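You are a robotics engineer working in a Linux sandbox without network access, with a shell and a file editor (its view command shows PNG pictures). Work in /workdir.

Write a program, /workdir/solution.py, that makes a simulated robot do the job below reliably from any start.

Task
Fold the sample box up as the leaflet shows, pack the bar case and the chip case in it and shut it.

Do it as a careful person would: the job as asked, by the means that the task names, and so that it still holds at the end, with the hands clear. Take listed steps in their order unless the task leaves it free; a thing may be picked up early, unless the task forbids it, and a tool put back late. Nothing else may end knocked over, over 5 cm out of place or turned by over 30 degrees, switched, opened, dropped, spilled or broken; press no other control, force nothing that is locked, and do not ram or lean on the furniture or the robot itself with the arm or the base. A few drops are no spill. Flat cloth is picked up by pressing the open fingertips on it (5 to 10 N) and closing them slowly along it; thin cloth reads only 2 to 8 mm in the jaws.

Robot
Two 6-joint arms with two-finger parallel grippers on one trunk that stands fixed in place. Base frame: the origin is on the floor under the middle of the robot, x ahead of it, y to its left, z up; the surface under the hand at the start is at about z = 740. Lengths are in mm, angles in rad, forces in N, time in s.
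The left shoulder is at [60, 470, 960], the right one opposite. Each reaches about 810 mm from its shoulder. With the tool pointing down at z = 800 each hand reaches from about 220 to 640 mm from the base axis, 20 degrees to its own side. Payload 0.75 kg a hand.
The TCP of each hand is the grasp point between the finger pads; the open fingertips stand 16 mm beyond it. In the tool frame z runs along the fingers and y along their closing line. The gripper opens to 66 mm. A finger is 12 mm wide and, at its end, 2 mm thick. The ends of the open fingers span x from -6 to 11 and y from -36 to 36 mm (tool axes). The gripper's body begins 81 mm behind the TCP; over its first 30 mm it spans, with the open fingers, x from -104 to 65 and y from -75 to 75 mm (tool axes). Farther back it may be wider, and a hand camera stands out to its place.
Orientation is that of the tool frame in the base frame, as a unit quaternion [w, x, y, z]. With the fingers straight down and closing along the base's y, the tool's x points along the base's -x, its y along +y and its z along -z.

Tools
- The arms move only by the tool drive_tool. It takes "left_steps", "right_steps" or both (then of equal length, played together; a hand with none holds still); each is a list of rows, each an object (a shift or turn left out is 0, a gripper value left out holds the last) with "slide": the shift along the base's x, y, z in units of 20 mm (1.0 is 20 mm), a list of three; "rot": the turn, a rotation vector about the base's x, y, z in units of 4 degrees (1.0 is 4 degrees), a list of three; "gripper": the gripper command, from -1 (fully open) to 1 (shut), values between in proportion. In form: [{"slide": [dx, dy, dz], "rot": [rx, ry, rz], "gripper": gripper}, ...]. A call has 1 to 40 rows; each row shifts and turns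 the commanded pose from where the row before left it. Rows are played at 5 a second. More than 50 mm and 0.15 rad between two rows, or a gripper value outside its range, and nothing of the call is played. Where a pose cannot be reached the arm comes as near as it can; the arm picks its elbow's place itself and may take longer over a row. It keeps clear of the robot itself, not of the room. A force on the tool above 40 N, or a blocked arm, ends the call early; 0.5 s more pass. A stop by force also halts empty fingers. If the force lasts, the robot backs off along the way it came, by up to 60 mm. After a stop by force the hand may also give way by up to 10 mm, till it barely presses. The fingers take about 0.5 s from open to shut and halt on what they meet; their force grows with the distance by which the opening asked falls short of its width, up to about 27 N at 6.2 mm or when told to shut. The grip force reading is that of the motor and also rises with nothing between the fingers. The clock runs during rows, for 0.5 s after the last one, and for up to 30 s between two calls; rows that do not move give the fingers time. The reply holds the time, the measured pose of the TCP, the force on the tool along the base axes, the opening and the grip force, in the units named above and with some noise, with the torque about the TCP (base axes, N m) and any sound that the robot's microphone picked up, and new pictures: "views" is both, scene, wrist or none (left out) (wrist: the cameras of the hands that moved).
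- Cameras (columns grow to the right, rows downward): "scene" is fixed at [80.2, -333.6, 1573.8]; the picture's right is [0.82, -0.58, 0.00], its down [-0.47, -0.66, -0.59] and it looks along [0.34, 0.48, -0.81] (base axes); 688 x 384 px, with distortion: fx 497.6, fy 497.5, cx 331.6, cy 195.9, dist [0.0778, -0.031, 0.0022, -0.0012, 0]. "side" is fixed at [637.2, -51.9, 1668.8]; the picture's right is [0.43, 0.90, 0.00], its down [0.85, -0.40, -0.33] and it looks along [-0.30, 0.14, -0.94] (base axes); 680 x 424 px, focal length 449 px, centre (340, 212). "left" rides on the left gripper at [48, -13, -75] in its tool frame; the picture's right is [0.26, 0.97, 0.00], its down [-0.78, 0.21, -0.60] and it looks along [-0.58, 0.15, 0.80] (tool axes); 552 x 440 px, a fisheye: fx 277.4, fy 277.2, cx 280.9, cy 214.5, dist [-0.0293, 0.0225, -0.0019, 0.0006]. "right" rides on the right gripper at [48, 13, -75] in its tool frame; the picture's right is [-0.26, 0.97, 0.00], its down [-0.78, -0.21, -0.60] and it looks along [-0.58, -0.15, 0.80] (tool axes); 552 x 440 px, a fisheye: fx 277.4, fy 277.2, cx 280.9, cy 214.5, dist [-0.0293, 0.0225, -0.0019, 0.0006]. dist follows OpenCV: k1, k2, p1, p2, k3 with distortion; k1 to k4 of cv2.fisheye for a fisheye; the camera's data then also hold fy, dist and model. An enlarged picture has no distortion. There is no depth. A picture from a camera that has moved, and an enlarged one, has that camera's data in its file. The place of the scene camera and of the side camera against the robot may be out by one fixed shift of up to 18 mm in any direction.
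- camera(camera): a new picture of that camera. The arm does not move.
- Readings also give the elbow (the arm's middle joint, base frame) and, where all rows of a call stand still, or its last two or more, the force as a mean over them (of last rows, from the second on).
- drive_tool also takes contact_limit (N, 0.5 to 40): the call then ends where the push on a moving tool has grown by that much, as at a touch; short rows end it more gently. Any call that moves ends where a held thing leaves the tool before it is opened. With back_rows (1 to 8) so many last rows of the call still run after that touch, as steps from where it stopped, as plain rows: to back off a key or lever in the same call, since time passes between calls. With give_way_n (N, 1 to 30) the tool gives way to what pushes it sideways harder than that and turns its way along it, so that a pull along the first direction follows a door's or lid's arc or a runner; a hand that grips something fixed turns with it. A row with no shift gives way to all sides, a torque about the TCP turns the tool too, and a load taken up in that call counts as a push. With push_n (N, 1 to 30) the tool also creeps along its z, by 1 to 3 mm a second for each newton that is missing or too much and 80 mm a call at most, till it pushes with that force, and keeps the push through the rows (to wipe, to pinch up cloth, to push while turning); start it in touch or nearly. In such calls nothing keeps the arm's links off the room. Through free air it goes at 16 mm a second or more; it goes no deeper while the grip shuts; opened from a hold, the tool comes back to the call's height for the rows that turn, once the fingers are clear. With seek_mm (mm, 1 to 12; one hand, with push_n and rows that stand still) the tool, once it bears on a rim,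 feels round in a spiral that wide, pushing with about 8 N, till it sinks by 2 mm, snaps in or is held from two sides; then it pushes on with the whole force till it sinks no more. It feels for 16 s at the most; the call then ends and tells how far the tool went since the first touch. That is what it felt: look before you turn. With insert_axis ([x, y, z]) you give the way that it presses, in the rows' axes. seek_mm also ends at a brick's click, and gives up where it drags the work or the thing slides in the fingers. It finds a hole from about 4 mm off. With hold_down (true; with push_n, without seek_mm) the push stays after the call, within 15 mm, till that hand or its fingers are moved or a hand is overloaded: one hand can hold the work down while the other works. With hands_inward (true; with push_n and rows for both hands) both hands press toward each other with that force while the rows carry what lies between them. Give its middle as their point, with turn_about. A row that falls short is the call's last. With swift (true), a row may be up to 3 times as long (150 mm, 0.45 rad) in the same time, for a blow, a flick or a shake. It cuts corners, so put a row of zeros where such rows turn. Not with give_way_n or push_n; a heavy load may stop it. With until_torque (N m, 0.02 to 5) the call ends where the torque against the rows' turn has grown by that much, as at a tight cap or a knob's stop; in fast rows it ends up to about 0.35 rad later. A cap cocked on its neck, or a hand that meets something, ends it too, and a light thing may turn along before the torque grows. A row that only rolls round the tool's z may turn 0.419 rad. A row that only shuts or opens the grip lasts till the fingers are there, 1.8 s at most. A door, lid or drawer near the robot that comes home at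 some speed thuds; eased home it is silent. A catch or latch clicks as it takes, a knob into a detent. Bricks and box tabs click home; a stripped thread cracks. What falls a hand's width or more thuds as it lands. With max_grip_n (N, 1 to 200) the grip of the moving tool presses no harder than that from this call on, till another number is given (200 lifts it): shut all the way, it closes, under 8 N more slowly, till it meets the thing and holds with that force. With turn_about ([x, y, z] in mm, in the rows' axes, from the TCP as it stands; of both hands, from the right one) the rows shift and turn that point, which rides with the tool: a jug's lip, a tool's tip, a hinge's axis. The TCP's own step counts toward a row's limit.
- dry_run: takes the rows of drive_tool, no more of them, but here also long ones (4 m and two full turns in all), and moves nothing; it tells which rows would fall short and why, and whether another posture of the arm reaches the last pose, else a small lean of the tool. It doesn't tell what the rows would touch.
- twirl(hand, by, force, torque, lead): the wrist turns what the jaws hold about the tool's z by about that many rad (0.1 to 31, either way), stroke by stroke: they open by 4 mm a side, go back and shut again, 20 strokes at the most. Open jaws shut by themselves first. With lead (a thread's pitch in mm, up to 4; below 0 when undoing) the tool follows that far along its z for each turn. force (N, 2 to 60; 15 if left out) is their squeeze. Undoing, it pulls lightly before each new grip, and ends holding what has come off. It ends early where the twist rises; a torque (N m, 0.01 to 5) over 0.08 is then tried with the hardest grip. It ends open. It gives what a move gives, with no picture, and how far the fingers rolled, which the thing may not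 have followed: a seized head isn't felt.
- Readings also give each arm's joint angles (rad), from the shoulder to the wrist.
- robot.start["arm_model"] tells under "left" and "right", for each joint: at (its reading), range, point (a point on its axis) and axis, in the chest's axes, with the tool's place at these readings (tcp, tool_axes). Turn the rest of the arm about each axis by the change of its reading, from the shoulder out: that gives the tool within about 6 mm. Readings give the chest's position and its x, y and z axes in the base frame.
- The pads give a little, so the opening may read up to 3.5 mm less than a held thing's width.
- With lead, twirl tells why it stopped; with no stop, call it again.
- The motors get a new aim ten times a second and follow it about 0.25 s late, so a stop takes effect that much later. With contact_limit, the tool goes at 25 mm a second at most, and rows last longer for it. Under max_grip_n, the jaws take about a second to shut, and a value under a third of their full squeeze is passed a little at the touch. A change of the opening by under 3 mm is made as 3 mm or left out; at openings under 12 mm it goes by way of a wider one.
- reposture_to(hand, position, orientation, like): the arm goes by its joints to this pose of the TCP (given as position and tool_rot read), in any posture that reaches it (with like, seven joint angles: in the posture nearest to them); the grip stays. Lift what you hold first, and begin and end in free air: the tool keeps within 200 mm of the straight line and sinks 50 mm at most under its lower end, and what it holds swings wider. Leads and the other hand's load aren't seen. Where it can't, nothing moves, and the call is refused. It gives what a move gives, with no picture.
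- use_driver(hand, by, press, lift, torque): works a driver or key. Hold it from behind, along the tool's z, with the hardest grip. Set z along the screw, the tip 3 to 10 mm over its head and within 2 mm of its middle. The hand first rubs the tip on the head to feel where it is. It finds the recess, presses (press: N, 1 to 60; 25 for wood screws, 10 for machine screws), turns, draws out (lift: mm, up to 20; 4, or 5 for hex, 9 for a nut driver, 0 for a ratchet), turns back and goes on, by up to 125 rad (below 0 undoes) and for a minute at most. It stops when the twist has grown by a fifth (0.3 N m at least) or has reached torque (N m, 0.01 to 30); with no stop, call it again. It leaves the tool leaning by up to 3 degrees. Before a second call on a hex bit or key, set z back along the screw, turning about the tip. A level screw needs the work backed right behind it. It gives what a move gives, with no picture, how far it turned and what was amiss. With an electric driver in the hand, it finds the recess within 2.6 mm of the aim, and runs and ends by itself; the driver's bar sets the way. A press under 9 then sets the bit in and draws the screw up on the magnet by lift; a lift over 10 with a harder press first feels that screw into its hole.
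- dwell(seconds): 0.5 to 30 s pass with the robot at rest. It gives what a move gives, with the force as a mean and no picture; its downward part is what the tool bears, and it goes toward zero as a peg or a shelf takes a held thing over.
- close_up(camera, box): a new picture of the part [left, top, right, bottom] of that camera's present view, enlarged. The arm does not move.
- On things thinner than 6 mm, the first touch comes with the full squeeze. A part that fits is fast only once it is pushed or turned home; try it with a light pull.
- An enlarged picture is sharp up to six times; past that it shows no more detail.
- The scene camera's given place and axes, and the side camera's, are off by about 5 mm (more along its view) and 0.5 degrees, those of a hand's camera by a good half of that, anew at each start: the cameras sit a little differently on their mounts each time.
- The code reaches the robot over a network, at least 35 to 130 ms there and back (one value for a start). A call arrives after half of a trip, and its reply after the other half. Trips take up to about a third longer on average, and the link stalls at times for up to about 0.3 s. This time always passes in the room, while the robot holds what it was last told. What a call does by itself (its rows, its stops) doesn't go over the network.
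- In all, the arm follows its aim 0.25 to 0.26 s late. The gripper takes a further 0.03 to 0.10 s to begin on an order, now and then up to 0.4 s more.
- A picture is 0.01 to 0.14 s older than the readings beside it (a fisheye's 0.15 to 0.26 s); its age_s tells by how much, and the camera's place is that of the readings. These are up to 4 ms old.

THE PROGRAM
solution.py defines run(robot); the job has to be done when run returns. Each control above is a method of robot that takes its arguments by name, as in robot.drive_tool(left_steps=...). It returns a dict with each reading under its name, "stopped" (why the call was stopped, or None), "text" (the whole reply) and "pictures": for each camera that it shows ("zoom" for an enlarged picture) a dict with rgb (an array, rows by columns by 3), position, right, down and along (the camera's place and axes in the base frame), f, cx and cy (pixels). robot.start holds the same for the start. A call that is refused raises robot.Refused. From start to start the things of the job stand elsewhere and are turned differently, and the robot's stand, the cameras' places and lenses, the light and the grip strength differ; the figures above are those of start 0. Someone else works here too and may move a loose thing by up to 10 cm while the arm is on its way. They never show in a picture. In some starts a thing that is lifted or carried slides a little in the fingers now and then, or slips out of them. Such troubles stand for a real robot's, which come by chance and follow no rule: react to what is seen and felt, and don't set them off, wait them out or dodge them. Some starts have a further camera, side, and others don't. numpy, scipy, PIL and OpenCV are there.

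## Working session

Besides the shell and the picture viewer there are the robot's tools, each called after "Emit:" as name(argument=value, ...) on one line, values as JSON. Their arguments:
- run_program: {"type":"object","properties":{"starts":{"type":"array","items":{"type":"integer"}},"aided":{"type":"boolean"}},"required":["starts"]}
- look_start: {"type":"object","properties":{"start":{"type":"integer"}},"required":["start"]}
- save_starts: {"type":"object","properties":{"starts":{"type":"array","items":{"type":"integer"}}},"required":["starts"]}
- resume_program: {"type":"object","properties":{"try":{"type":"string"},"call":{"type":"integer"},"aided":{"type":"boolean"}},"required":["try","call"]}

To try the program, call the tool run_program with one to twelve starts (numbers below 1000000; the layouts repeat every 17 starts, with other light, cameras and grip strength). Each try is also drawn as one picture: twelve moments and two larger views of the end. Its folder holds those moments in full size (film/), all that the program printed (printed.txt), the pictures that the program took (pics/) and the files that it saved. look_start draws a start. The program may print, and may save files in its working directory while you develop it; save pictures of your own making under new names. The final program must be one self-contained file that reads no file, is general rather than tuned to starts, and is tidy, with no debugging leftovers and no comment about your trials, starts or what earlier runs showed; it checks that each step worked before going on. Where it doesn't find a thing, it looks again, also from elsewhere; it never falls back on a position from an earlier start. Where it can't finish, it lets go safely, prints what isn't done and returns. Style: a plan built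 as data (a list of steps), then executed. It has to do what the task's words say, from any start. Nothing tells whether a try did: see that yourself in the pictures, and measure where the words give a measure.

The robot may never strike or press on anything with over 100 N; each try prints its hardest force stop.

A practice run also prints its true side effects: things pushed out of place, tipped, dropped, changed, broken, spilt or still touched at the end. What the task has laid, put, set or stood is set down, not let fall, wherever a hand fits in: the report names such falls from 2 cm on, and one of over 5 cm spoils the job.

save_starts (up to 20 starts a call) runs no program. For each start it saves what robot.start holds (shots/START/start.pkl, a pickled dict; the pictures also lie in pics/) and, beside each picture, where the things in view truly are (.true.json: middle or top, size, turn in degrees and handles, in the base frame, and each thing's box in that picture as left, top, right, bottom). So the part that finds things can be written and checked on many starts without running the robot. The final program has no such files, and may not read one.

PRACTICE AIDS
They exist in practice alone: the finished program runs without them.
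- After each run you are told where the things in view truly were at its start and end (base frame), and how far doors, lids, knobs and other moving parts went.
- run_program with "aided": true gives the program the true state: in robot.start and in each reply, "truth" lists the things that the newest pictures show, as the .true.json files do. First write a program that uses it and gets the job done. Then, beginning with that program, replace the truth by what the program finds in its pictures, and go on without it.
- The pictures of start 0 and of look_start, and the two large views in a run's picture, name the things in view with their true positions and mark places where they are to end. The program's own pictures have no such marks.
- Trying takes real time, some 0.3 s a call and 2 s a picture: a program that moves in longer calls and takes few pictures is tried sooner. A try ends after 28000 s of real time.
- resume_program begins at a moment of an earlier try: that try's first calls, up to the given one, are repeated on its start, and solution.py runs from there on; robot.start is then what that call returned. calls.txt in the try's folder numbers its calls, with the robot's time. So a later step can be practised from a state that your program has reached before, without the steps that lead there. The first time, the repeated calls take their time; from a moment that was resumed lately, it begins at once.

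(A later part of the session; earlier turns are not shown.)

```bash
cd /workdir; ls; wc -l src/*.py
```

```text
__pycache__
a.png
b.png
build.py
c.png
cal.py
cal2.py
cs.py
data.py
dev.py
ed.py
ev.py
fake.py
hooks.py
job.py
job_053.py
kin.py
lib.py
lib_053.py
ls.py
mont.py
pics
runs
rv.py
shots
solution.py
src
src_onehand
st.py
start0
stiff.py
t.py
top.py
tv.py
vis.py
  168 src/1_geometry.py
  111 src/2_models.py
  241 src/3_sight.py
  191 src/4_moving.py
   94 src/5_tracking.py
  674 src/6_job.py
 1479 total
```

```bash
cd /workdir; cat src/6_job.py
```

```text
# ---------------------------------------------------------------- the job

U, V, Z = np.eye(3)
SIGN = {'far': 1, 'near': -1, 'back': 1, 'front': -1}
STATIONS = [((330, 300, 215), -60), ((300, 230, 240), 70), ((330, 130, 240), 0), ((400, 200, 240), -130)]
SIDINGS = [Frame((285, -370, 90)), Frame((455, -370, 90))]

Hold = namedtuple('Hold', 'role point lean force opening heading twist', defaults=[56, 90, 0])
ON_FRONT_WALL = Hold('front', (0, -120, 1), 28, 18)
ON_BACK_WALL = Hold('back', (0, 100, 1), 28, 18)
BY_FAR_SIDE = Hold('back', (72, 20, 41), 30, 16, 44)
IN_BASE = Hold('front', (0, 0, 1), 22, 18)
OVER_INNER_WALL = Hold('front', (0, -48, 61), 55, 16)
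ON_WALL_TOP = Hold('front', (0, -52.5, 61), 62, 14)


def toward(angle):
    """The direction of a panel behind the base that has turned up by an angle."""
    return vec(0, cos(angle), sin(angle))


def on_lid(wall, lid, along, off=0):
    """A point along the lid from its hinge, and off it to the outside."""
    return vec(0, 56.5, 1.5) + 58.1 * toward(wall) + along * toward(wall + lid) + off * toward(wall + lid - 90)


class Job:
    def __init__(self, robot):
        self.rig = Rig(robot)
        self.box = sample_box()
        self.cases = {'bar case': case('bar case', 95, 50, BLUE), 'chip case': case('chip case', 80, 52, RED)}
        self.tracker = Tracker(self.rig, [self.box, *self.cases.values()])
        self.holding, self.attempt, self.packed = None, 0, False

    def hand(self, role):
        return self.rig.hands['left' if SIGN[role] == self.box.mirror else 'right']

    # ------------------------------------------------------------ looking

    def look(self, hand, thing, *creases, wide=False):
        """Bring a thing's pose up to date from where a hand is, searching the named creases widely."""
        view = self.tracker.view(hand.side)
        self.tracker.loosen(thing, *((25, 8) if wide else (4, 1.5)))
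        other_guesses = []
        for crease in creases:
            thing.angles[crease], runner_up = scan(thing, view, crease)
            thing.doubts[crease] = 8.0
            other_guesses.append({crease: runner_up})
        agrees = self.tracker.update(thing, hand.side, view, wide, other_guesses)
        thing.doubts.update(dict.fromkeys(creases, 3.0))
        if not agrees:
            raise Trouble(f'the {thing.name} is not as it was')

    def expect(self, hand, crease, angle, least, most=130):
        """Check that a crease has come to rest near an angle."""
        self.box.angles[crease] = angle
        self.look(hand, self.box, crease)
        if not least <= self.box.angles[crease] <= most:
            raise Trouble(f'the {crease} stands at {self.box.angles[crease]:.0f} degrees')

    def expect_card(self, hand, panel):
        if not 0.8 < hand.width < 4:
            raise Trouble(f'the {panel} is not in the jaws')

    def find(self, things, yaws):
        """Search for things with every camera, if need be with the hands elsewhere."""
        for station in STATIONS:
            self.clear_hands(station)
            views = [self.tracker.view(camera) for camera in self.tracker.whites]
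            things = [thing for thing in things if not self.tracker.search(thing, views, yaws, 520)]
            if not things:
                return
        raise Trouble(f'the {things[0].name} is nowhere to be seen')

    def study(self, hand, stations, wide=False):
        """Learn a hand's errors from pictures of the flat blank in different postures."""
        good = 0
        for place, heading, lean in stations:
            hand.travel(hand.own.at(place, rot_x(-lean) @ rot_z(heading) @ DOWN, 66))
            view = self.tracker.view(hand.side)
            self.tracker.eyes[hand.side].refine(view)
            good += self.tracker.update(self.box, hand.side, view, wide and not good)
        self.withdraw(hand)
        if good < 2:
            raise Trouble(f'the {hand.side} hand does not see the blank clearly')

    def survey(self):
        self.box.mirror = 1
        self.find([self.box], range(-180, 180, 6))
        yaw = self.box.pose[2]
        if abs(yaw) > 90:
            self.box.mirror, self.box.pose[2] = -1, yaw - 180 * np.sign(yaw)
        for hand in self.rig.hands.values():
            self.study(hand, [((330, 200, 220), -50, 0), ((330, 70, 200), 0, 15), ((360, 80, 220), 50, 0)], wide=True)
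        self.find(self.cases.values(), range(0, 180, 8))

    def calibrate(self):
        for hand in self.rig.hands.values():
            self.study(hand, [((370, 170, 150), -90, 15), ((330, 60, 130), -20, 40), ((370, 0, 150), 60, 25),
                              ((370, 90, 120), 0, 0), ((420, 60, 150), -130, 10)])

    # ------------------------------------------------------------ coming and going

    def rise(self, hand):
        hand.rise(max(130, self.box.extent()[2] + 35) if hand is self.hand('back') else 130)

    def withdraw(self, hand, station=STATIONS[0]):
        place, heading = station
        pose = hand.own.at(place, rot_z(heading) @ DOWN, 66)
        if norm(pose.in_room()[0] - hand.aim()[0]) > 15:
            self.rise(hand)
            hand.travel(pose)

    def clear_hands(self, station=STATIONS[0]):
        self.release()
        for hand in self.rig.hands.values():
            self.withdraw(hand, station)

    def approach(self, hand, pose, height=60):
        """Come down to a pose, with a last look from above it."""
        hand.travel(pose.shifted(0, 0, height))
        self.look(hand, pose.frame)
        hand.go(pose, rest=1)
        hand.settle()

    def holding_pose(self, hold):
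        s = SIGN[hold.role]
        axes = rot_z(hold.twist) @ rot_x(-s * hold.lean) @ rot_z(hold.heading * s) @ DOWN
        return self.box.at(hold.point + 5 * axes[:, 0] * np.sign(axes[2, 0]), axes, hold.opening)

    def press(self, hold):
        hand, pose = self.hand(hold.role), self.holding_pose(hold)
        self.approach(hand, pose if hold == BY_FAR_SIDE else pose.shifted(0, 0, 5), 45)
        self.holding = hold
        if hold == BY_FAR_SIDE:
            hand.jaws(0)
            self.expect_card(hand, 'far side')
        hand.work(pose.opened(None), push=-hold.force * Z, rest=2)

    def release(self):
        """Lift the holding hand clear before it moves aside, so that it does not drag the box."""
        if self.holding:
            hold, self.holding = self.holding, None
            hand = self.hand(hold.role)
            hand.work(hand.here().shifted(0, 0, 1 if hold == BY_FAR_SIDE else 8), rest=1)
            if hold == BY_FAR_SIDE:
                hand.jaws(24, rest=2)
            hand.rise(130)

    def hold(self, hold):
        """Have one hand keep the box down at the workplace."""
        if hold == self.holding:
            return
        same_hand = hold and self.holding and hold.role == self.holding.role
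        self.release()
        if hold:
            if not same_hand:
                self.centre()
            self.press(hold)

    def slide(self, place):
        """Draw the box along the table under pressing fingertips, a little too far, as they slip on it."""
        roles = ['front'] if self.box.angles['back wall'] > 15 else ['front', 'back']
        holds = [Hold(role, (0, 5, 2), lean, 10, 12, twist=-self.box.mirror * self.box.pose[2])
                 for role in roles for lean in (10, 20, 32)]
        hold = max(holds, key=lambda h: min(self.hand(h.role).ease(self.holding_pose(h)), 0.3) - h.lean / 500)
        hand, way = self.hand(hold.role), place - self.box.pose[:2]
        self.press(hold)
        hand.work(hand.here().shifted(*1.12 * way + 3 * unit(way), 0), push=-hold.force * Z, speed=50, rest=1)
        self.box.pose[:2] = place

    def tow(self, place):
        """Grip the front wall from above and draw the box along by it, as cases cover its floor."""
        hand, pose = self.hand('front'), self.box.at((0, -53, 50), rot_x(4) @ DOWN, 30)
        self.approach(hand, pose)
        hand.jaws(0)
        if not 6 < hand.width < 14:
            raise Trouble('the front wall is not in the jaws')
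        self.box.pose = vec(*place, 0)
        hand.work(pose.opened(None), push=-2 * Z, speed=40, rest=1)
        hand.jaws(30, rest=2)
        hand.rise(130)

    def straighten(self):
        """Pin the base with one hand while the other pushes the blank's farther end round by its edge."""
        twist = -self.box.mirror * self.box.pose[2]
        role, other, edge = ('back', 'front', vec(61, 238, 0)) if twist > 0 else ('front', 'back', vec(70, -150, 0))
        hand, axes = self.hand(role), rot_z(twist) @ rot_x(-12 * SIGN[role]) @ rot_z(90 * SIGN[role]) @ DOWN
        start = self.box.at(edge + 10 * U, axes, 0)
        arc = [self.box.at(rot_z(turn) @ edge, axes) for turn in np.linspace(0, twist + np.sign(twist), 6)]
        self.press(Hold(other, (0, 0, 2), 25, 8, 12, twist=twist))
        self.approach(hand, start.shifted(0, 0, 4))
        hand.work(start, *arc, push=-4 * Z, speed=50, rest=2)
        hand.work(arc[-1].shifted(2, 0, 12))
        self.box.pose[2] = 0
        self.withdraw(hand)

    def centre(self):
        """Bring the box to where both hands reach all of it, keeping it from swinging out to the leaflet.

        Till its near side is up, it has to lie far enough out for a hand to fit between it and the robot.
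        """
        x, slack, skew = (382, 7, 5) if self.box.angles['near side'] < 60 else (358, 14, 10)
        for turn in range(9):
            self.clear_hands()
            for hand in self.rig.hands.values():
                self.look(hand, self.box, wide=turn > 0)
            crooked = abs(self.box.pose[2]) > skew and self.box.angles['front wall'] < 15
            place = vec(np.clip(505 - self.box.extent()[0], 300, x) if crooked else x, 0)
            if (np.abs(place - self.box.pose[:2]) > (20 if crooked else slack, 15)).any():
                (self.tow if self.packed else self.slide)(place)
            elif crooked:
                self.straighten()
            else:
                return
        raise Trouble('the box does not come to the workplace')

    # ------------------------------------------------------------ folding

    def lift_edge(self, hand, crease, edge, outward, axes, span):
        """Pinch a flat panel between its free edge and a fingertip pressed down behind its crease, and roll it up."""
        def pinch(roll, opening, height=0):
            pivot = vec(*edge, CARD + height) - span * outward
            return self.box.at(pivot, about(np.cross(outward, Z), roll) @ axes, opening, -outward)

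        if self.box.angles[crease] >= 6:
            return
        wide, push = min(66, span + 4), -14 * Z - 3 * outward
        self.approach(hand, pinch(-1.5, wide, 5))
        hand.work(pinch(-1.5, wide), push=-14 * Z, speed=30, rest=1)
        hand.work(pinch(-1.5, span - 1.5).opened(span - 5), push=push, rest=3)
        hand.work(*[pinch(roll, span - 2).opened(None) for roll in np.linspace(5, 30, 5)], push=0.75 * push, rest=18)
        hand.work(pinch(30, 66, 2), rest=2)
        hand.work(pinch(10, 66, 10), pinch(5, 66, 45), rest=1)
        self.expect(hand, crease, 13, 6)

    def fold_side(self, end):
        """Lift a side, get a fingertip under it and bend it far over, as it springs back by a third."""
        hand, crease, s = self.hand('back'), f'{end} side', SIGN[end]
        axes = rot_x(-15) @ rot_z(-90) @ DOWN

        def tip(u, z, lean):
            return self.box.at((s * u, 25, z), rot_y(s * lean) @ axes, 66, s * U)

        def behind(angle, lean):
            return tip(71.5 + 46 * cos(angle) + 1.5 * sin(angle), 1.5 + 46 * sin(angle) - 1.5 * cos(angle), lean)

        self.lift_edge(hand, crease, (s * 129.5, 25), s * U, axes, 64.5)
        hand.travel(tip(135, 45 if self.box.angles[crease] < 30 else 80, 3))
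        hand.go(tip(135, 3, 3), rest=1)
        arc = [behind(angle, lean) for angle, lean in ((45, 6), (60, 6), (80, 3), (100, 0), (120, 0), (139, 0))]
        hand.work(tip(124, 3, 4), tip(116, 18, 6), *arc, speed=60)
        hand.work(behind(150, -5), push=(10 + 3 * self.attempt) * vec(-s * sin(146), 0, cos(146)), speed=30, rest=1)
        self.rig.wait(10)
        hand.work(*arc[-2:0:-1], tip(100, 110, 0), speed=80, rest=1)
        for ear in ('back', 'front'):
            self.box.angles[f'{end} {ear} ear'], self.box.doubts[f'{end} {ear} ear'] = -8, 8.0
        self.expect(hand, crease, 87, 83)

    def fold_ear(self, end, role):
        """Grip an ear from above and swing it far round its crease."""
        hand, crease, s, e = self.hand(role), f'{end} {role} ear', SIGN[end], SIGN[role]

        def swung(angle, opening=None):
            side = self.box.angles[f'{end} side']
            up, inward = vec(s * cos(side), 0, sin(side)), vec(-s * sin(side), 0, cos(side))
            point = vec(s * 71.5, e * 53.3, 1.5) + 33 * up + 45 * (e * cos(angle) * V + sin(angle) * inward)
            return self.box.at(point, rot_z(s * e * (angle - 90)) @ DOWN, opening)

        start = self.box.angles[crease]
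        self.approach(hand, swung(start, 50), 65)
        hand.jaws(0)
        self.expect_card(hand, crease)
        hand.work(*[swung(angle) for angle in np.arange(153, start, -6.2)[::-1]])
        self.rig.wait(9)
        self.expect_card(hand, crease)
        hand.work(*[swung(angle) for angle in np.linspace(146, 92, 10)])
        hand.jaws(20, rest=1)
        hand.work(swung(92).shifted(0, 0, 80), rest=1)
        self.expect(hand, crease, 91, 84)

    def raise_front_wall(self):
        """Lift the inner wall's edge, get a fingertip under it and push the front wall up against the ears."""
        hand = self.hand('front')

        def tip(v, z, lean=35, opening=52):
            return self.box.at((50, v, z), rot_x(lean) @ DOWN, opening, -V)

        arc = [tip(-56.5 - 50 * cos(angle) - 1.5 * sin(angle), 1.5 + 50 * sin(angle) - 1.5 * cos(angle), lean)
               for angle, lean in ((55, 35), (75, 33), (93, 30))]
        if self.box.angles['front wall'] > 38:
            return
        self.lift_edge(hand, 'inner wall', (50, -180.3), -V, DOWN, 62.5)
        hand.travel(tip(-192, 50, 20, 60))
        hand.go(tip(-188, 3), rest=1)
        hand.work(tip(-170, 3), tip(-160, 25), tip(-143, 48), tip(-110, 44), *arc, speed=45)
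        self.rig.wait(6)
        hand.work(arc[1], arc[0], tip(-110, 50, 35, 60), tip(-150, 110, 35, 60), rest=1)
        self.expect(hand, 'front wall', 50, 38)

    def roll_in_inner_wall(self):
        """Push the inner wall over the ears and down, then rock it against the front wall in a pinch."""
        hand = self.hand('front')

        def behind(wall, inner, lean, along=40, off=0):
            top = wall + np.clip(inner - wall - 22, 0, 95)
            point = (vec(-14, -56.5, 1.5) + 57.8 * toward(180 - wall) + 6.9 * toward(180 - top)
                     + along * toward(180 - inner) + (1.5 + off) * toward(270 - inner))
            return self.box.at(point, rot_x(lean) @ DOWN, 66 if inner < 170 else min(66, (point[1] + 60) / cos(lean)), V)
< truncated lines 310-377 >
...) @ DOWN, 40, V)

        if self.box.angles['back wall'] < 15:
            self.lift_edge(hand, 'flap', (0, 267.5), V, DOWN, 58)
            hand.travel(tip(282, 40))
            hand.go(tip(277, 4), rest=1)
            stages = [(0, 14, 30), (3, 30, 25), (40, 28, 10), (70, 12, 5), (95, 0, 0)]
            hand.work(tip(258, 3), self.on_flap(*stages[0], 40), speed=40)
        else:
            stages = [self.chain(), (70, 12, 5), (95, 0, 0)]
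            self.reach_flap(hand)
        hand.jaws(0)
        self.expect_card(hand, 'flap')
        self.lead_flap(hand, *stages)
        self.rig.wait(8)
        self.expect_card(hand, 'flap')
        self.lead_flap(hand, (95, 0, 0), (58, 8, 5))
        hand.jaws(40, rest=2)
        hand.work(self.on_flap(58, 8, 5, 40, 80))
        self.box.angles.update({'lid': 7, 'flap': 5})
        self.box.doubts.update({'lid': 3.0, 'flap': 3.0})
        self.box.angles['back wall'] = 44
        self.expect(self.see_profile(), 'back wall', 44, 33)

    def fold_wing(self, end):
        """Twist a wing up in the grip, then pinch it flat against the lid, as it springs back far."""
        hand, crease, s = self.see_profile('back wall', 'lid'), f'{end} wing', SIGN[end]
        wall, lid, _ = self.chain()
        along, inward = toward(wall + lid), toward(wall + lid + 90)

        def gripped(angle, opening=None, back=0):
            point = on_lid(wall, lid, 66 + back) + s * (66.7 + 40 * cos(angle)) * U + 40 * sin(angle) * inward
            return self.box.at(point, tool_axes(-along, s * sin(angle) * U - cos(angle) * inward), opening)

        def between(wing, rest, back=0):
            middle, across = np.array([wing + rest, wing - rest]) @ np.array([s * U, inward]) / 2
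            return self.box.at(on_lid(wall, lid, 70 + back) + middle, tool_axes(-along, -across), min(66, 2 * norm(across)))

        def pinched(angle, off=0, back=0):
            wing = vec(66.7 + 37 * cos(angle) + 3 * sin(angle), 37 * sin(angle) - 3 * cos(angle) - off)
            rest = vec(np.interp(angle, (45, 90, 120, 160), (60, 52, 44, 34)),
                       np.interp(angle, (45, 90, 120, 145), (-18, -12, -5, -1.5)) - off)
            return between(wing, rest, back)

        start = self.box.angles[crease]
        if start < 55:
            hand.travel(gripped(start, 60, 100))
            hand.go(gripped(start, 60), rest=1)
            hand.jaws(0)
            self.expect_card(hand, crease)
            hand.work(*[gripped(angle) for angle in np.arange(118, start, -6)[::-1]])
            self.rig.wait(3)
            self.expect_card(hand, crease)
            hand.work(*[gripped(angle) for angle in np.linspace(112, 66, 9)])
            hand.jaws(30, rest=1)
            hand.work(gripped(66, 30, 100))
            self.box.angles[crease], self.box.doubts[crease] = 66, 5.0
        hand.travel(pinched(45, 45, 90))
        hand.work(pinched(45, 45), pinched(45))
        hand.work(*[pinched(angle) for angle in range(52, 158, 7)], rest=2)
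        self.rig.wait(8 + 4 * self.attempt)
        hand.work(*[between(vec(36, 57), vec(36, -8), back) for back in (0, 95)], rest=1)
        self.expect(hand, crease, 92, 85)

    def reach_flap(self, hand):
        hand.travel(self.on_flap(*self.chain(), 60, 80))
        hand.go(self.on_flap(*self.chain(), 60), rest=1)

    def fold_flap(self):
        """Bend the flap square, but no farther: it is its spring against the inner wall that keeps the lid shut."""
        hand = self.see_profile('back wall')
        self.reach_flap(hand)
        hand.jaws(0)
        self.expect_card(hand, 'flap')
        self.lead_flap(hand, self.chain(), (36, 6, 97))
        self.rig.wait(7)
        self.lead_flap(hand, (36, 6, 97), (42, 7, 55))
        hand.jaws(40, rest=2)
        hand.work(self.on_flap(42, 7, 55, 40, 70))
        self.box.angles['flap'] = 54
        self.expect(self.see_profile('back wall'), 'flap', 54, 42)

    # ------------------------------------------------------------ the cases

    def grip_pose(self, frame, heading, lean, height=6.0):
        return frame.at((0, 0, height), rot_z(heading) @ rot_y(-lean) @ DOWN, 66 if frame.level == TABLE else 61)

    def pick(self, thing, leans, floor=CARD):
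        """Grip a case across its width; one that lies too far off is first drawn nearer by its top."""
        hand = self.rig.hands['right']
        if self.attempt:
            thing.level = TABLE
            self.find([thing], range(0, 180, 8))
            thing.level += floor * (norm((thing.pose - self.box.pose)[:2]) < 45)
        for _ in range(5):
            heading, lean = max(((heading, lean) for heading in (0, 180) for lean in leans),
                                key=lambda way: min(hand.ease(self.grip_pose(thing, *way)), 0.25) - way[1] / 500)
            pose, before = self.grip_pose(thing, heading, lean), thing.pose.copy()
            if hand.ease(pose) < 0.05:
                self.draw_nearer(hand, thing)
                continue
            hand.travel(pose.shifted(0, 0, 75))
            self.look(hand, thing, wide=True)
            if norm(thing.pose - before) < 12:
                break
        else:
            raise Trouble(f'the {thing.name} is out of reach')
        hand.go(pose.shifted(0, 0, 18), rest=1)
        hand.settle()
        self.look(hand, thing)
        hand.work(pose, speed=60)
        hand.jaws(0, rest=4)
        if not 44 < hand.width < 56:
            raise Trouble(f'the {thing.name} is not in the jaws')
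        hand.picked_at = pose.opened(None)
        return hand, lean

    def draw_nearer(self, hand, thing):
        way = unit(hand.arm.points[1][:2] - thing.pose[:2])
        heading = np.degrees(np.arctan2(-way[1], -way[0])) - thing.pose[2]

        def on_top(height, lean=32):
            return thing.at((0, 0, 15 + height), rot_z(heading) @ rot_y(-lean) @ DOWN, 30)

        hand.travel(on_top(75))
        self.look(hand, thing, wide=True)
        self.approach(hand, on_top(6), 25)
        hand.work(on_top(0), push=(0, 0, -8), rest=1)
        thing.pose = thing.pose + np.r_[80 * way, 0]
        hand.work(on_top(0, 22), push=(0, 0, -8), speed=40, rest=2)
        hand.work(on_top(10, 22), on_top(75, 15), rest=1)
        self.look(hand, thing, wide=True)

    def put(self, hand, thing, *way):
        """Carry a case along a way, set it down at its end and go back."""
        *way, end = [pose.opened(None) for pose in way]
        hand.rise(way[0].tips[2], speed=70)
        for pose in way:
            hand.travel(pose, speed=120)
        hand.go(end.shifted(0, 0, 14), speed=60, rest=1)
        hand.work(end.shifted(0, 0, -1), speed=45, rest=1)
        if hand.width < 40:
            raise Trouble(f'the {thing.name} has slipped from the jaws')
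        if hand.miss()[0][2] < -14:
            raise Trouble(f'the {thing.name} is caught on the way down')
        hand.picked_at = None
        hand.jaws(hand.width + 10, rest=2)
        hand.work(*way[:0:-1], way[0].shifted(0, 0, max(0, 100 - way[0].tips[2])), rest=1)

    def set_aside(self, name):
        thing = self.cases[name]
        other, = (c for c in self.cases.values() if c is not thing)
        siding = max(SIDINGS, key=lambda frame: norm(frame.pose[:2] - other.pose[:2]))
        hand, lean = self.pick(thing, (0, 10, 20, 30))
        pose = self.grip_pose(siding, 0, lean)
        self.put(hand, thing, pose.shifted(0, 0, 28), pose)
        thing.pose = siding.pose.copy()
        self.look(hand, thing, wide=True)

    def pack(self, name, heading, floor):
        thing = self.cases[name]
        self.centre()
        hand, _ = self.pick(thing, (0,), floor)
        pose = max((self.grip_pose(self.box, heading + flip, 0, floor + 6).shifted(0, 3, 0) for flip in (0, 180)),
                   key=hand.ease)
        over_the_lid = [pose.shifted(-35, 0, self.box.extent()[2] + 22 - floor)] if hand is self.hand('back') else []
        self.put(hand, thing, *over_the_lid, pose.shifted(0, 0, 78 - floor), pose)
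        thing.pose, thing.level, self.packed = self.box.pose + vec(0, 0, heading), TABLE + floor, True
        if locate(thing, [self.tracker.view(hand.side)], [thing.pose[2]], 12)[0] < 0.5:
            raise Trouble(f'the {name} does not lie in the box')

    # ------------------------------------------------------------ shutting

    def shut(self):
        """Raise the back wall and tip the lid over, tuck the flap in with the other hand, and press the lid down."""
        hand, tucker = self.see_profile('back wall'), self.hand('front')

        def low(point):
            return self.box.at(point, rot_x(-55) @ DOWN, 0)

        def on(turn, along, lean, opening=0):
            return self.box.at(on_lid(90, turn - 90, along, 2), rot_x(-lean) @ DOWN, opening, Z - V)

        def astride(turn):
            """One finger on the lid and the other behind the back wall, which keeps the box from escaping."""
            return on(turn, 50, np.degrees(np.arccos((59 - on_lid(90, turn - 90, 50, 2)[1]) / 64)), 64)

        def behind_flap(turn, flap, along=37):
            point = on_lid(88, turn - 88, 102.8) + along * toward(turn + flap) + 3 * toward(turn + flap - 90)
            return self.box.at(point + 3 * V, rot_x(60) @ rot_z(-90) @ DOWN, 56)

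        hand.travel(self.box.at((-60, 260, 190), rot_x(-25) @ DOWN, 0))
        hand.go(low((0, 230, 150)), low((0, 200, 44)), low((0, 150, 32)), rest=1)
        hand.work(*[low(vec(0, 56.5, 1.5) + 50 * toward(a) + 1.5 * toward(a - 90)) for a in np.linspace(35, 86, 7)], speed=50)
        hand.go(*[low(on_lid(88, turn - 88, along, 2.5)) for along, turn in ((5, 100), (30, 106), (76, 114))], speed=50)
        hand.go(on(122, 76, 52), on(131, 76, 42), on(140, 74, 30), speed=40, rest=1)
        hand.work(on(141, 64, 30, 64), on(141, 50, 34, 64), astride(142), speed=40, push=-3 * Z, rest=2)
        held, self.holding = self.holding_pose(self.holding), None
        tucker.work(held.shifted(0, 0, 6), rest=1)
        tucker.work(held.shifted(0, -55, 16), held.shifted(0, -55, 115), held.shifted(0, 0, 110))
        tucker.go(behind_flap(143, 15), behind_flap(143, 30), speed=70, rest=1)
        tucker.work(*[behind_flap(143, flap) for flap in np.linspace(42, 112, 7)], speed=50, push=4 * V)
        stages = [(146, 113, 37), (150, 113, 35), (154, 112, 30), (158, 109, 24), (162, 105, 17)]
        self.rig.play({hand: hand.plan(*[astride(turn) for turn, _, _ in stages], push=(0, -3, -5)),
                       tucker: tucker.plan(*[behind_flap(*stage) for stage in stages], push=4 * V)})
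        if hand.miss()[0][2] < -9:
            raise Trouble('the lid is caught on the way down')
        tucker.work(held.shifted(0, 0, 8), held.shifted(0, -50, 30))
        hand.work(astride(168), astride(175), astride(181), speed=30, push=-6 * Z, rest=2)
        self.rig.wait(8)
        hand.work(astride(181).shifted(0, 8, 10), speed=40)
        hand.rise(150)
        self.box.angles.update({'back wall': 89, 'lid': 92, 'flap': 88})
        self.clear_hands()
        self.rig.wait(5)
        self.expect(self.see_profile('back wall', 'lid'), 'lid', 92, 85)
        self.clear_hands()

    # ------------------------------------------------------------ when a step fails

    def let_go(self):
        """Set down what is carried, ease both grips and draw the hands back."""
        self.holding = None
        for hand in self.rig.hands.values():
            if hand.picked_at and hand.width > 40:
                self.rise(hand)
                hand.travel(hand.picked_at.shifted(0, 0, 120), speed=120)
                hand.work(hand.picked_at, speed=45, rest=1)
            hand.picked_at = None
            hand.work(hand.here().shifted(0, 0, 2).opened(min(66, hand.width + 16)), rest=3)
            if hand.here().tips[2] < 170:
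                hand.back_off(70)
        for hand in self.rig.hands.values():
            hand.rise(200)
            self.withdraw(hand)

    def take_stock(self, creases):
        """See afresh where the box is and how the creases of a failed step stand."""
        for wide in (False, True):
            try:
                for hand in self.rig.hands.values():
                    self.look(hand, self.box, *creases, wide=wide)
                return
            except Trouble:
                self.find([self.box], self.box.pose[2] + np.arange(-48, 49, 6))
        raise Trouble('the box cannot be made out')


Step = namedtuple('Step', 'title hold action arguments creases', defaults=[(), ()])
PLAN = [
    Step('find the blank', None, Job.survey),
    *[Step(f'set the {name} aside', None, Job.set_aside, (name,)) for name in ('bar case', 'chip case')],
    Step('bring the blank between the hands', None, Job.centre),
    Step('learn the errors of both hands', None, Job.calibrate),
    Step('fold up the near side', ON_FRONT_WALL, Job.fold_side, ('near',), ['near side']),
    Step('draw the box nearer', None, Job.centre),
    Step('fold up the far side', ON_FRONT_WALL, Job.fold_side, ('far',), ['far side']),
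    *[Step(f'fold in the {end} {role} ear', hold, Job.fold_ear, (end, role), [f'{end} {role} ear'])
      for role, hold, ends in (('back', ON_FRONT_WALL, ('near', 'far')), ('front', ON_BACK_WALL, ('far', 'near')))
      for end in ends],
    Step('raise the front wall', BY_FAR_SIDE, Job.raise_front_wall, (), ['front wall', 'inner wall']),
    Step('roll in the inner wall', BY_FAR_SIDE, Job.roll_in_inner_wall, (), ['front wall', 'wall top', 'inner wall']),
    Step('seat the tabs', None, Job.seat_tabs),
    Step('raise the back wall', IN_BASE, Job.raise_back_wall, (), ['back wall', 'lid', 'flap']),
    *[Step(f'fold in the {end} wing', IN_BASE, Job.fold_wing, (end,), ['back wall', f'{end} wing']) for end in ('far', 'near')],
    Step('fold in the flap', OVER_INNER_WALL, Job.fold_flap, (), ['back wall', 'flap']),
    Step('pack the chip case', None, Job.pack, ('chip case', 90, CARD)),
    Step('pack the bar case', None, Job.pack, ('bar case', 0, CARD + 16)),
    Step('shut the box', ON_WALL_TOP, Job.shut, (), ['back wall', 'lid', 'flap'])]


def carry_out(job, step):
    """Try a step a few times, letting go and looking afresh in between; return whether it was done."""
    for job.attempt in range(5):
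        try:
            if job.attempt:
                job.let_go()
                if step is not PLAN[0]:
                    job.take_stock(step.creases)
            job.hold(step.hold)
            step.action(job, *step.arguments)
            return True
        except Trouble as trouble:
            print(f'{step.title}: {trouble}')
    return False


def run(robot):
    job = Job(robot)
    for number, step in enumerate(PLAN):
        if not carry_out(job, step):
            try:
                job.let_go()
            except Trouble as trouble:
                print(f'letting go: {trouble}')
            print('Not done:', '; '.join(step.title for step in PLAN[number:]))
            return
    print('The box is folded, packed and shut.')
```

```bash
cd /workdir; sed -n 300,385p src/6_job.py
```

```text
    def roll_in_inner_wall(self):
        """Push the inner wall over the ears and down, then rock it against the front wall in a pinch."""
        hand = self.hand('front')

        def behind(wall, inner, lean, along=40, off=0):
            top = wall + np.clip(inner - wall - 22, 0, 95)
            point = (vec(-14, -56.5, 1.5) + 57.8 * toward(180 - wall) + 6.9 * toward(180 - top)
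                     + along * toward(180 - inner) + (1.5 + off) * toward(270 - inner))
            return self.box.at(point, rot_x(lean) @ DOWN, 66 if inner < 170 else min(66, (point[1] + 60) / cos(lean)), V)

        def pinch(lean, opening):
            return self.box.at((-14, -58, 13), rot_x(lean) @ DOWN, opening, -V)

        if self.box.angles['front wall'] > 80:
            return
        if self.box.angles['wall top'] < 25:
            above, down = (48, 58, 42, 70, 35), [(48, 58, 42, 48, 35), (48, 58, 42, 40, 12)]
            over = [(52, 64, 42), (62, 80, 40), (75, 105, 40), (86, 130, 36, 44), (90, 155, 30, 46)]
        else:
            above, down, over = (52, 162, 35, 35, 60), [(52, 162, 35, 52, 8)], [(75, 170, 30, 48, 4)]
        self.rig.clicks = 0
        hand.travel(behind(*above))
        hand.go(*[behind(*stage) for stage in down], rest=1)
        self.box.angles.update({'wall top': 54, 'inner wall': 56})
        hand.work(*[behind(*stage) for stage in over], behind(90, 175, 25, 47), speed=50)
        hand.work(*[behind(90, angle, np.interp(angle, (175, 235), (25, 6)), 49) for angle in range(180, 251, 5)],
                  speed=25, rest=2)
        hand.work(pinch(8, 22).opened(16), spin=10, rest=4)
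        for _ in range(5):
            hand.work(pinch(16, hand.width).opened(0), spin=10, rest=3)
            hand.work(pinch(-4, 10).opened(None), spin=20, rest=2)
            if hand.width < 10.5:
                break
        else:
            raise Trouble('the tabs stick on the base')
        hand.jaws(hand.width + 20, rest=2)
        hand.rise(100)
        hand.work(self.box.at((-14, -130, 120), rot_x(15) @ DOWN, 66), rest=1)
        self.box.angles.update({'wall top': 80, 'inner wall': 100})
        self.box.doubts.update({'wall top': 3.0, 'inner wall': 3.0})
        self.expect(hand, 'front wall', 90, 80)

    def seat_tabs(self):
        """Press on the wall's top till the tabs click into their slots."""
        self.centre()
        self.press(Hold('front', (0, -50, 61), 35, 16 + 3 * self.attempt))
        self.release()
        if self.rig.clicks < 2:
            raise Trouble('the tabs have not clicked home')
        self.box.angles.update({'wall top': 85, 'inner wall': 95})

    def on_flap(self, wall, lid, flap, opening=None, along=18):
        turn = wall + lid + flap
        return self.box.at(on_lid(wall, lid, 102.8) + along * toward(turn), rot_x(turn - 90) @ DOWN, opening)

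    def lead_flap(self, hand, *stages):
        """Lead the gripped flap through stages of the back wall's, the lid's and its own angle."""
        hand.work(*[self.on_flap(*angles) for a, b in zip(stages, stages[1:])
                    for angles in np.linspace(a, b, int(np.abs(np.subtract(a, b)).max() / 7) + 2)[1:]], speed=70)

    def chain(self):
        return [self.box.angles[crease] for crease in ('back wall', 'lid', 'flap')]

    def see_profile(self, *creases):
        """Take the back hand round to where it sees back wall, lid and flap from the side."""
        hand = self.hand('back')
        self.rise(hand)
        hand.travel(self.box.at((-110, 130, 205), rot_z(-10) @ DOWN, 66))
        self.look(hand, self.box, *creases)
        return hand

    def raise_back_wall(self):
        """Lift the flap, grip it and draw lid and back wall up by it."""
        hand = self.hand('back')

        def tip(v, z):
            return self.box.at((0, v, z), rot_x(-46) @ DOWN, 40, V)

        if self.box.angles['back wall'] < 15:
            self.lift_edge(hand, 'flap', (0, 267.5), V, DOWN, 58)
            hand.travel(tip(282, 40))
            hand.go(tip(277, 4), rest=1)
            stages = [(0, 14, 30), (3, 30, 25), (40, 28, 10), (70, 12, 5), (95, 0, 0)]
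            hand.work(tip(258, 3), self.on_flap(*stages[0], 40), speed=40)
        else:
```

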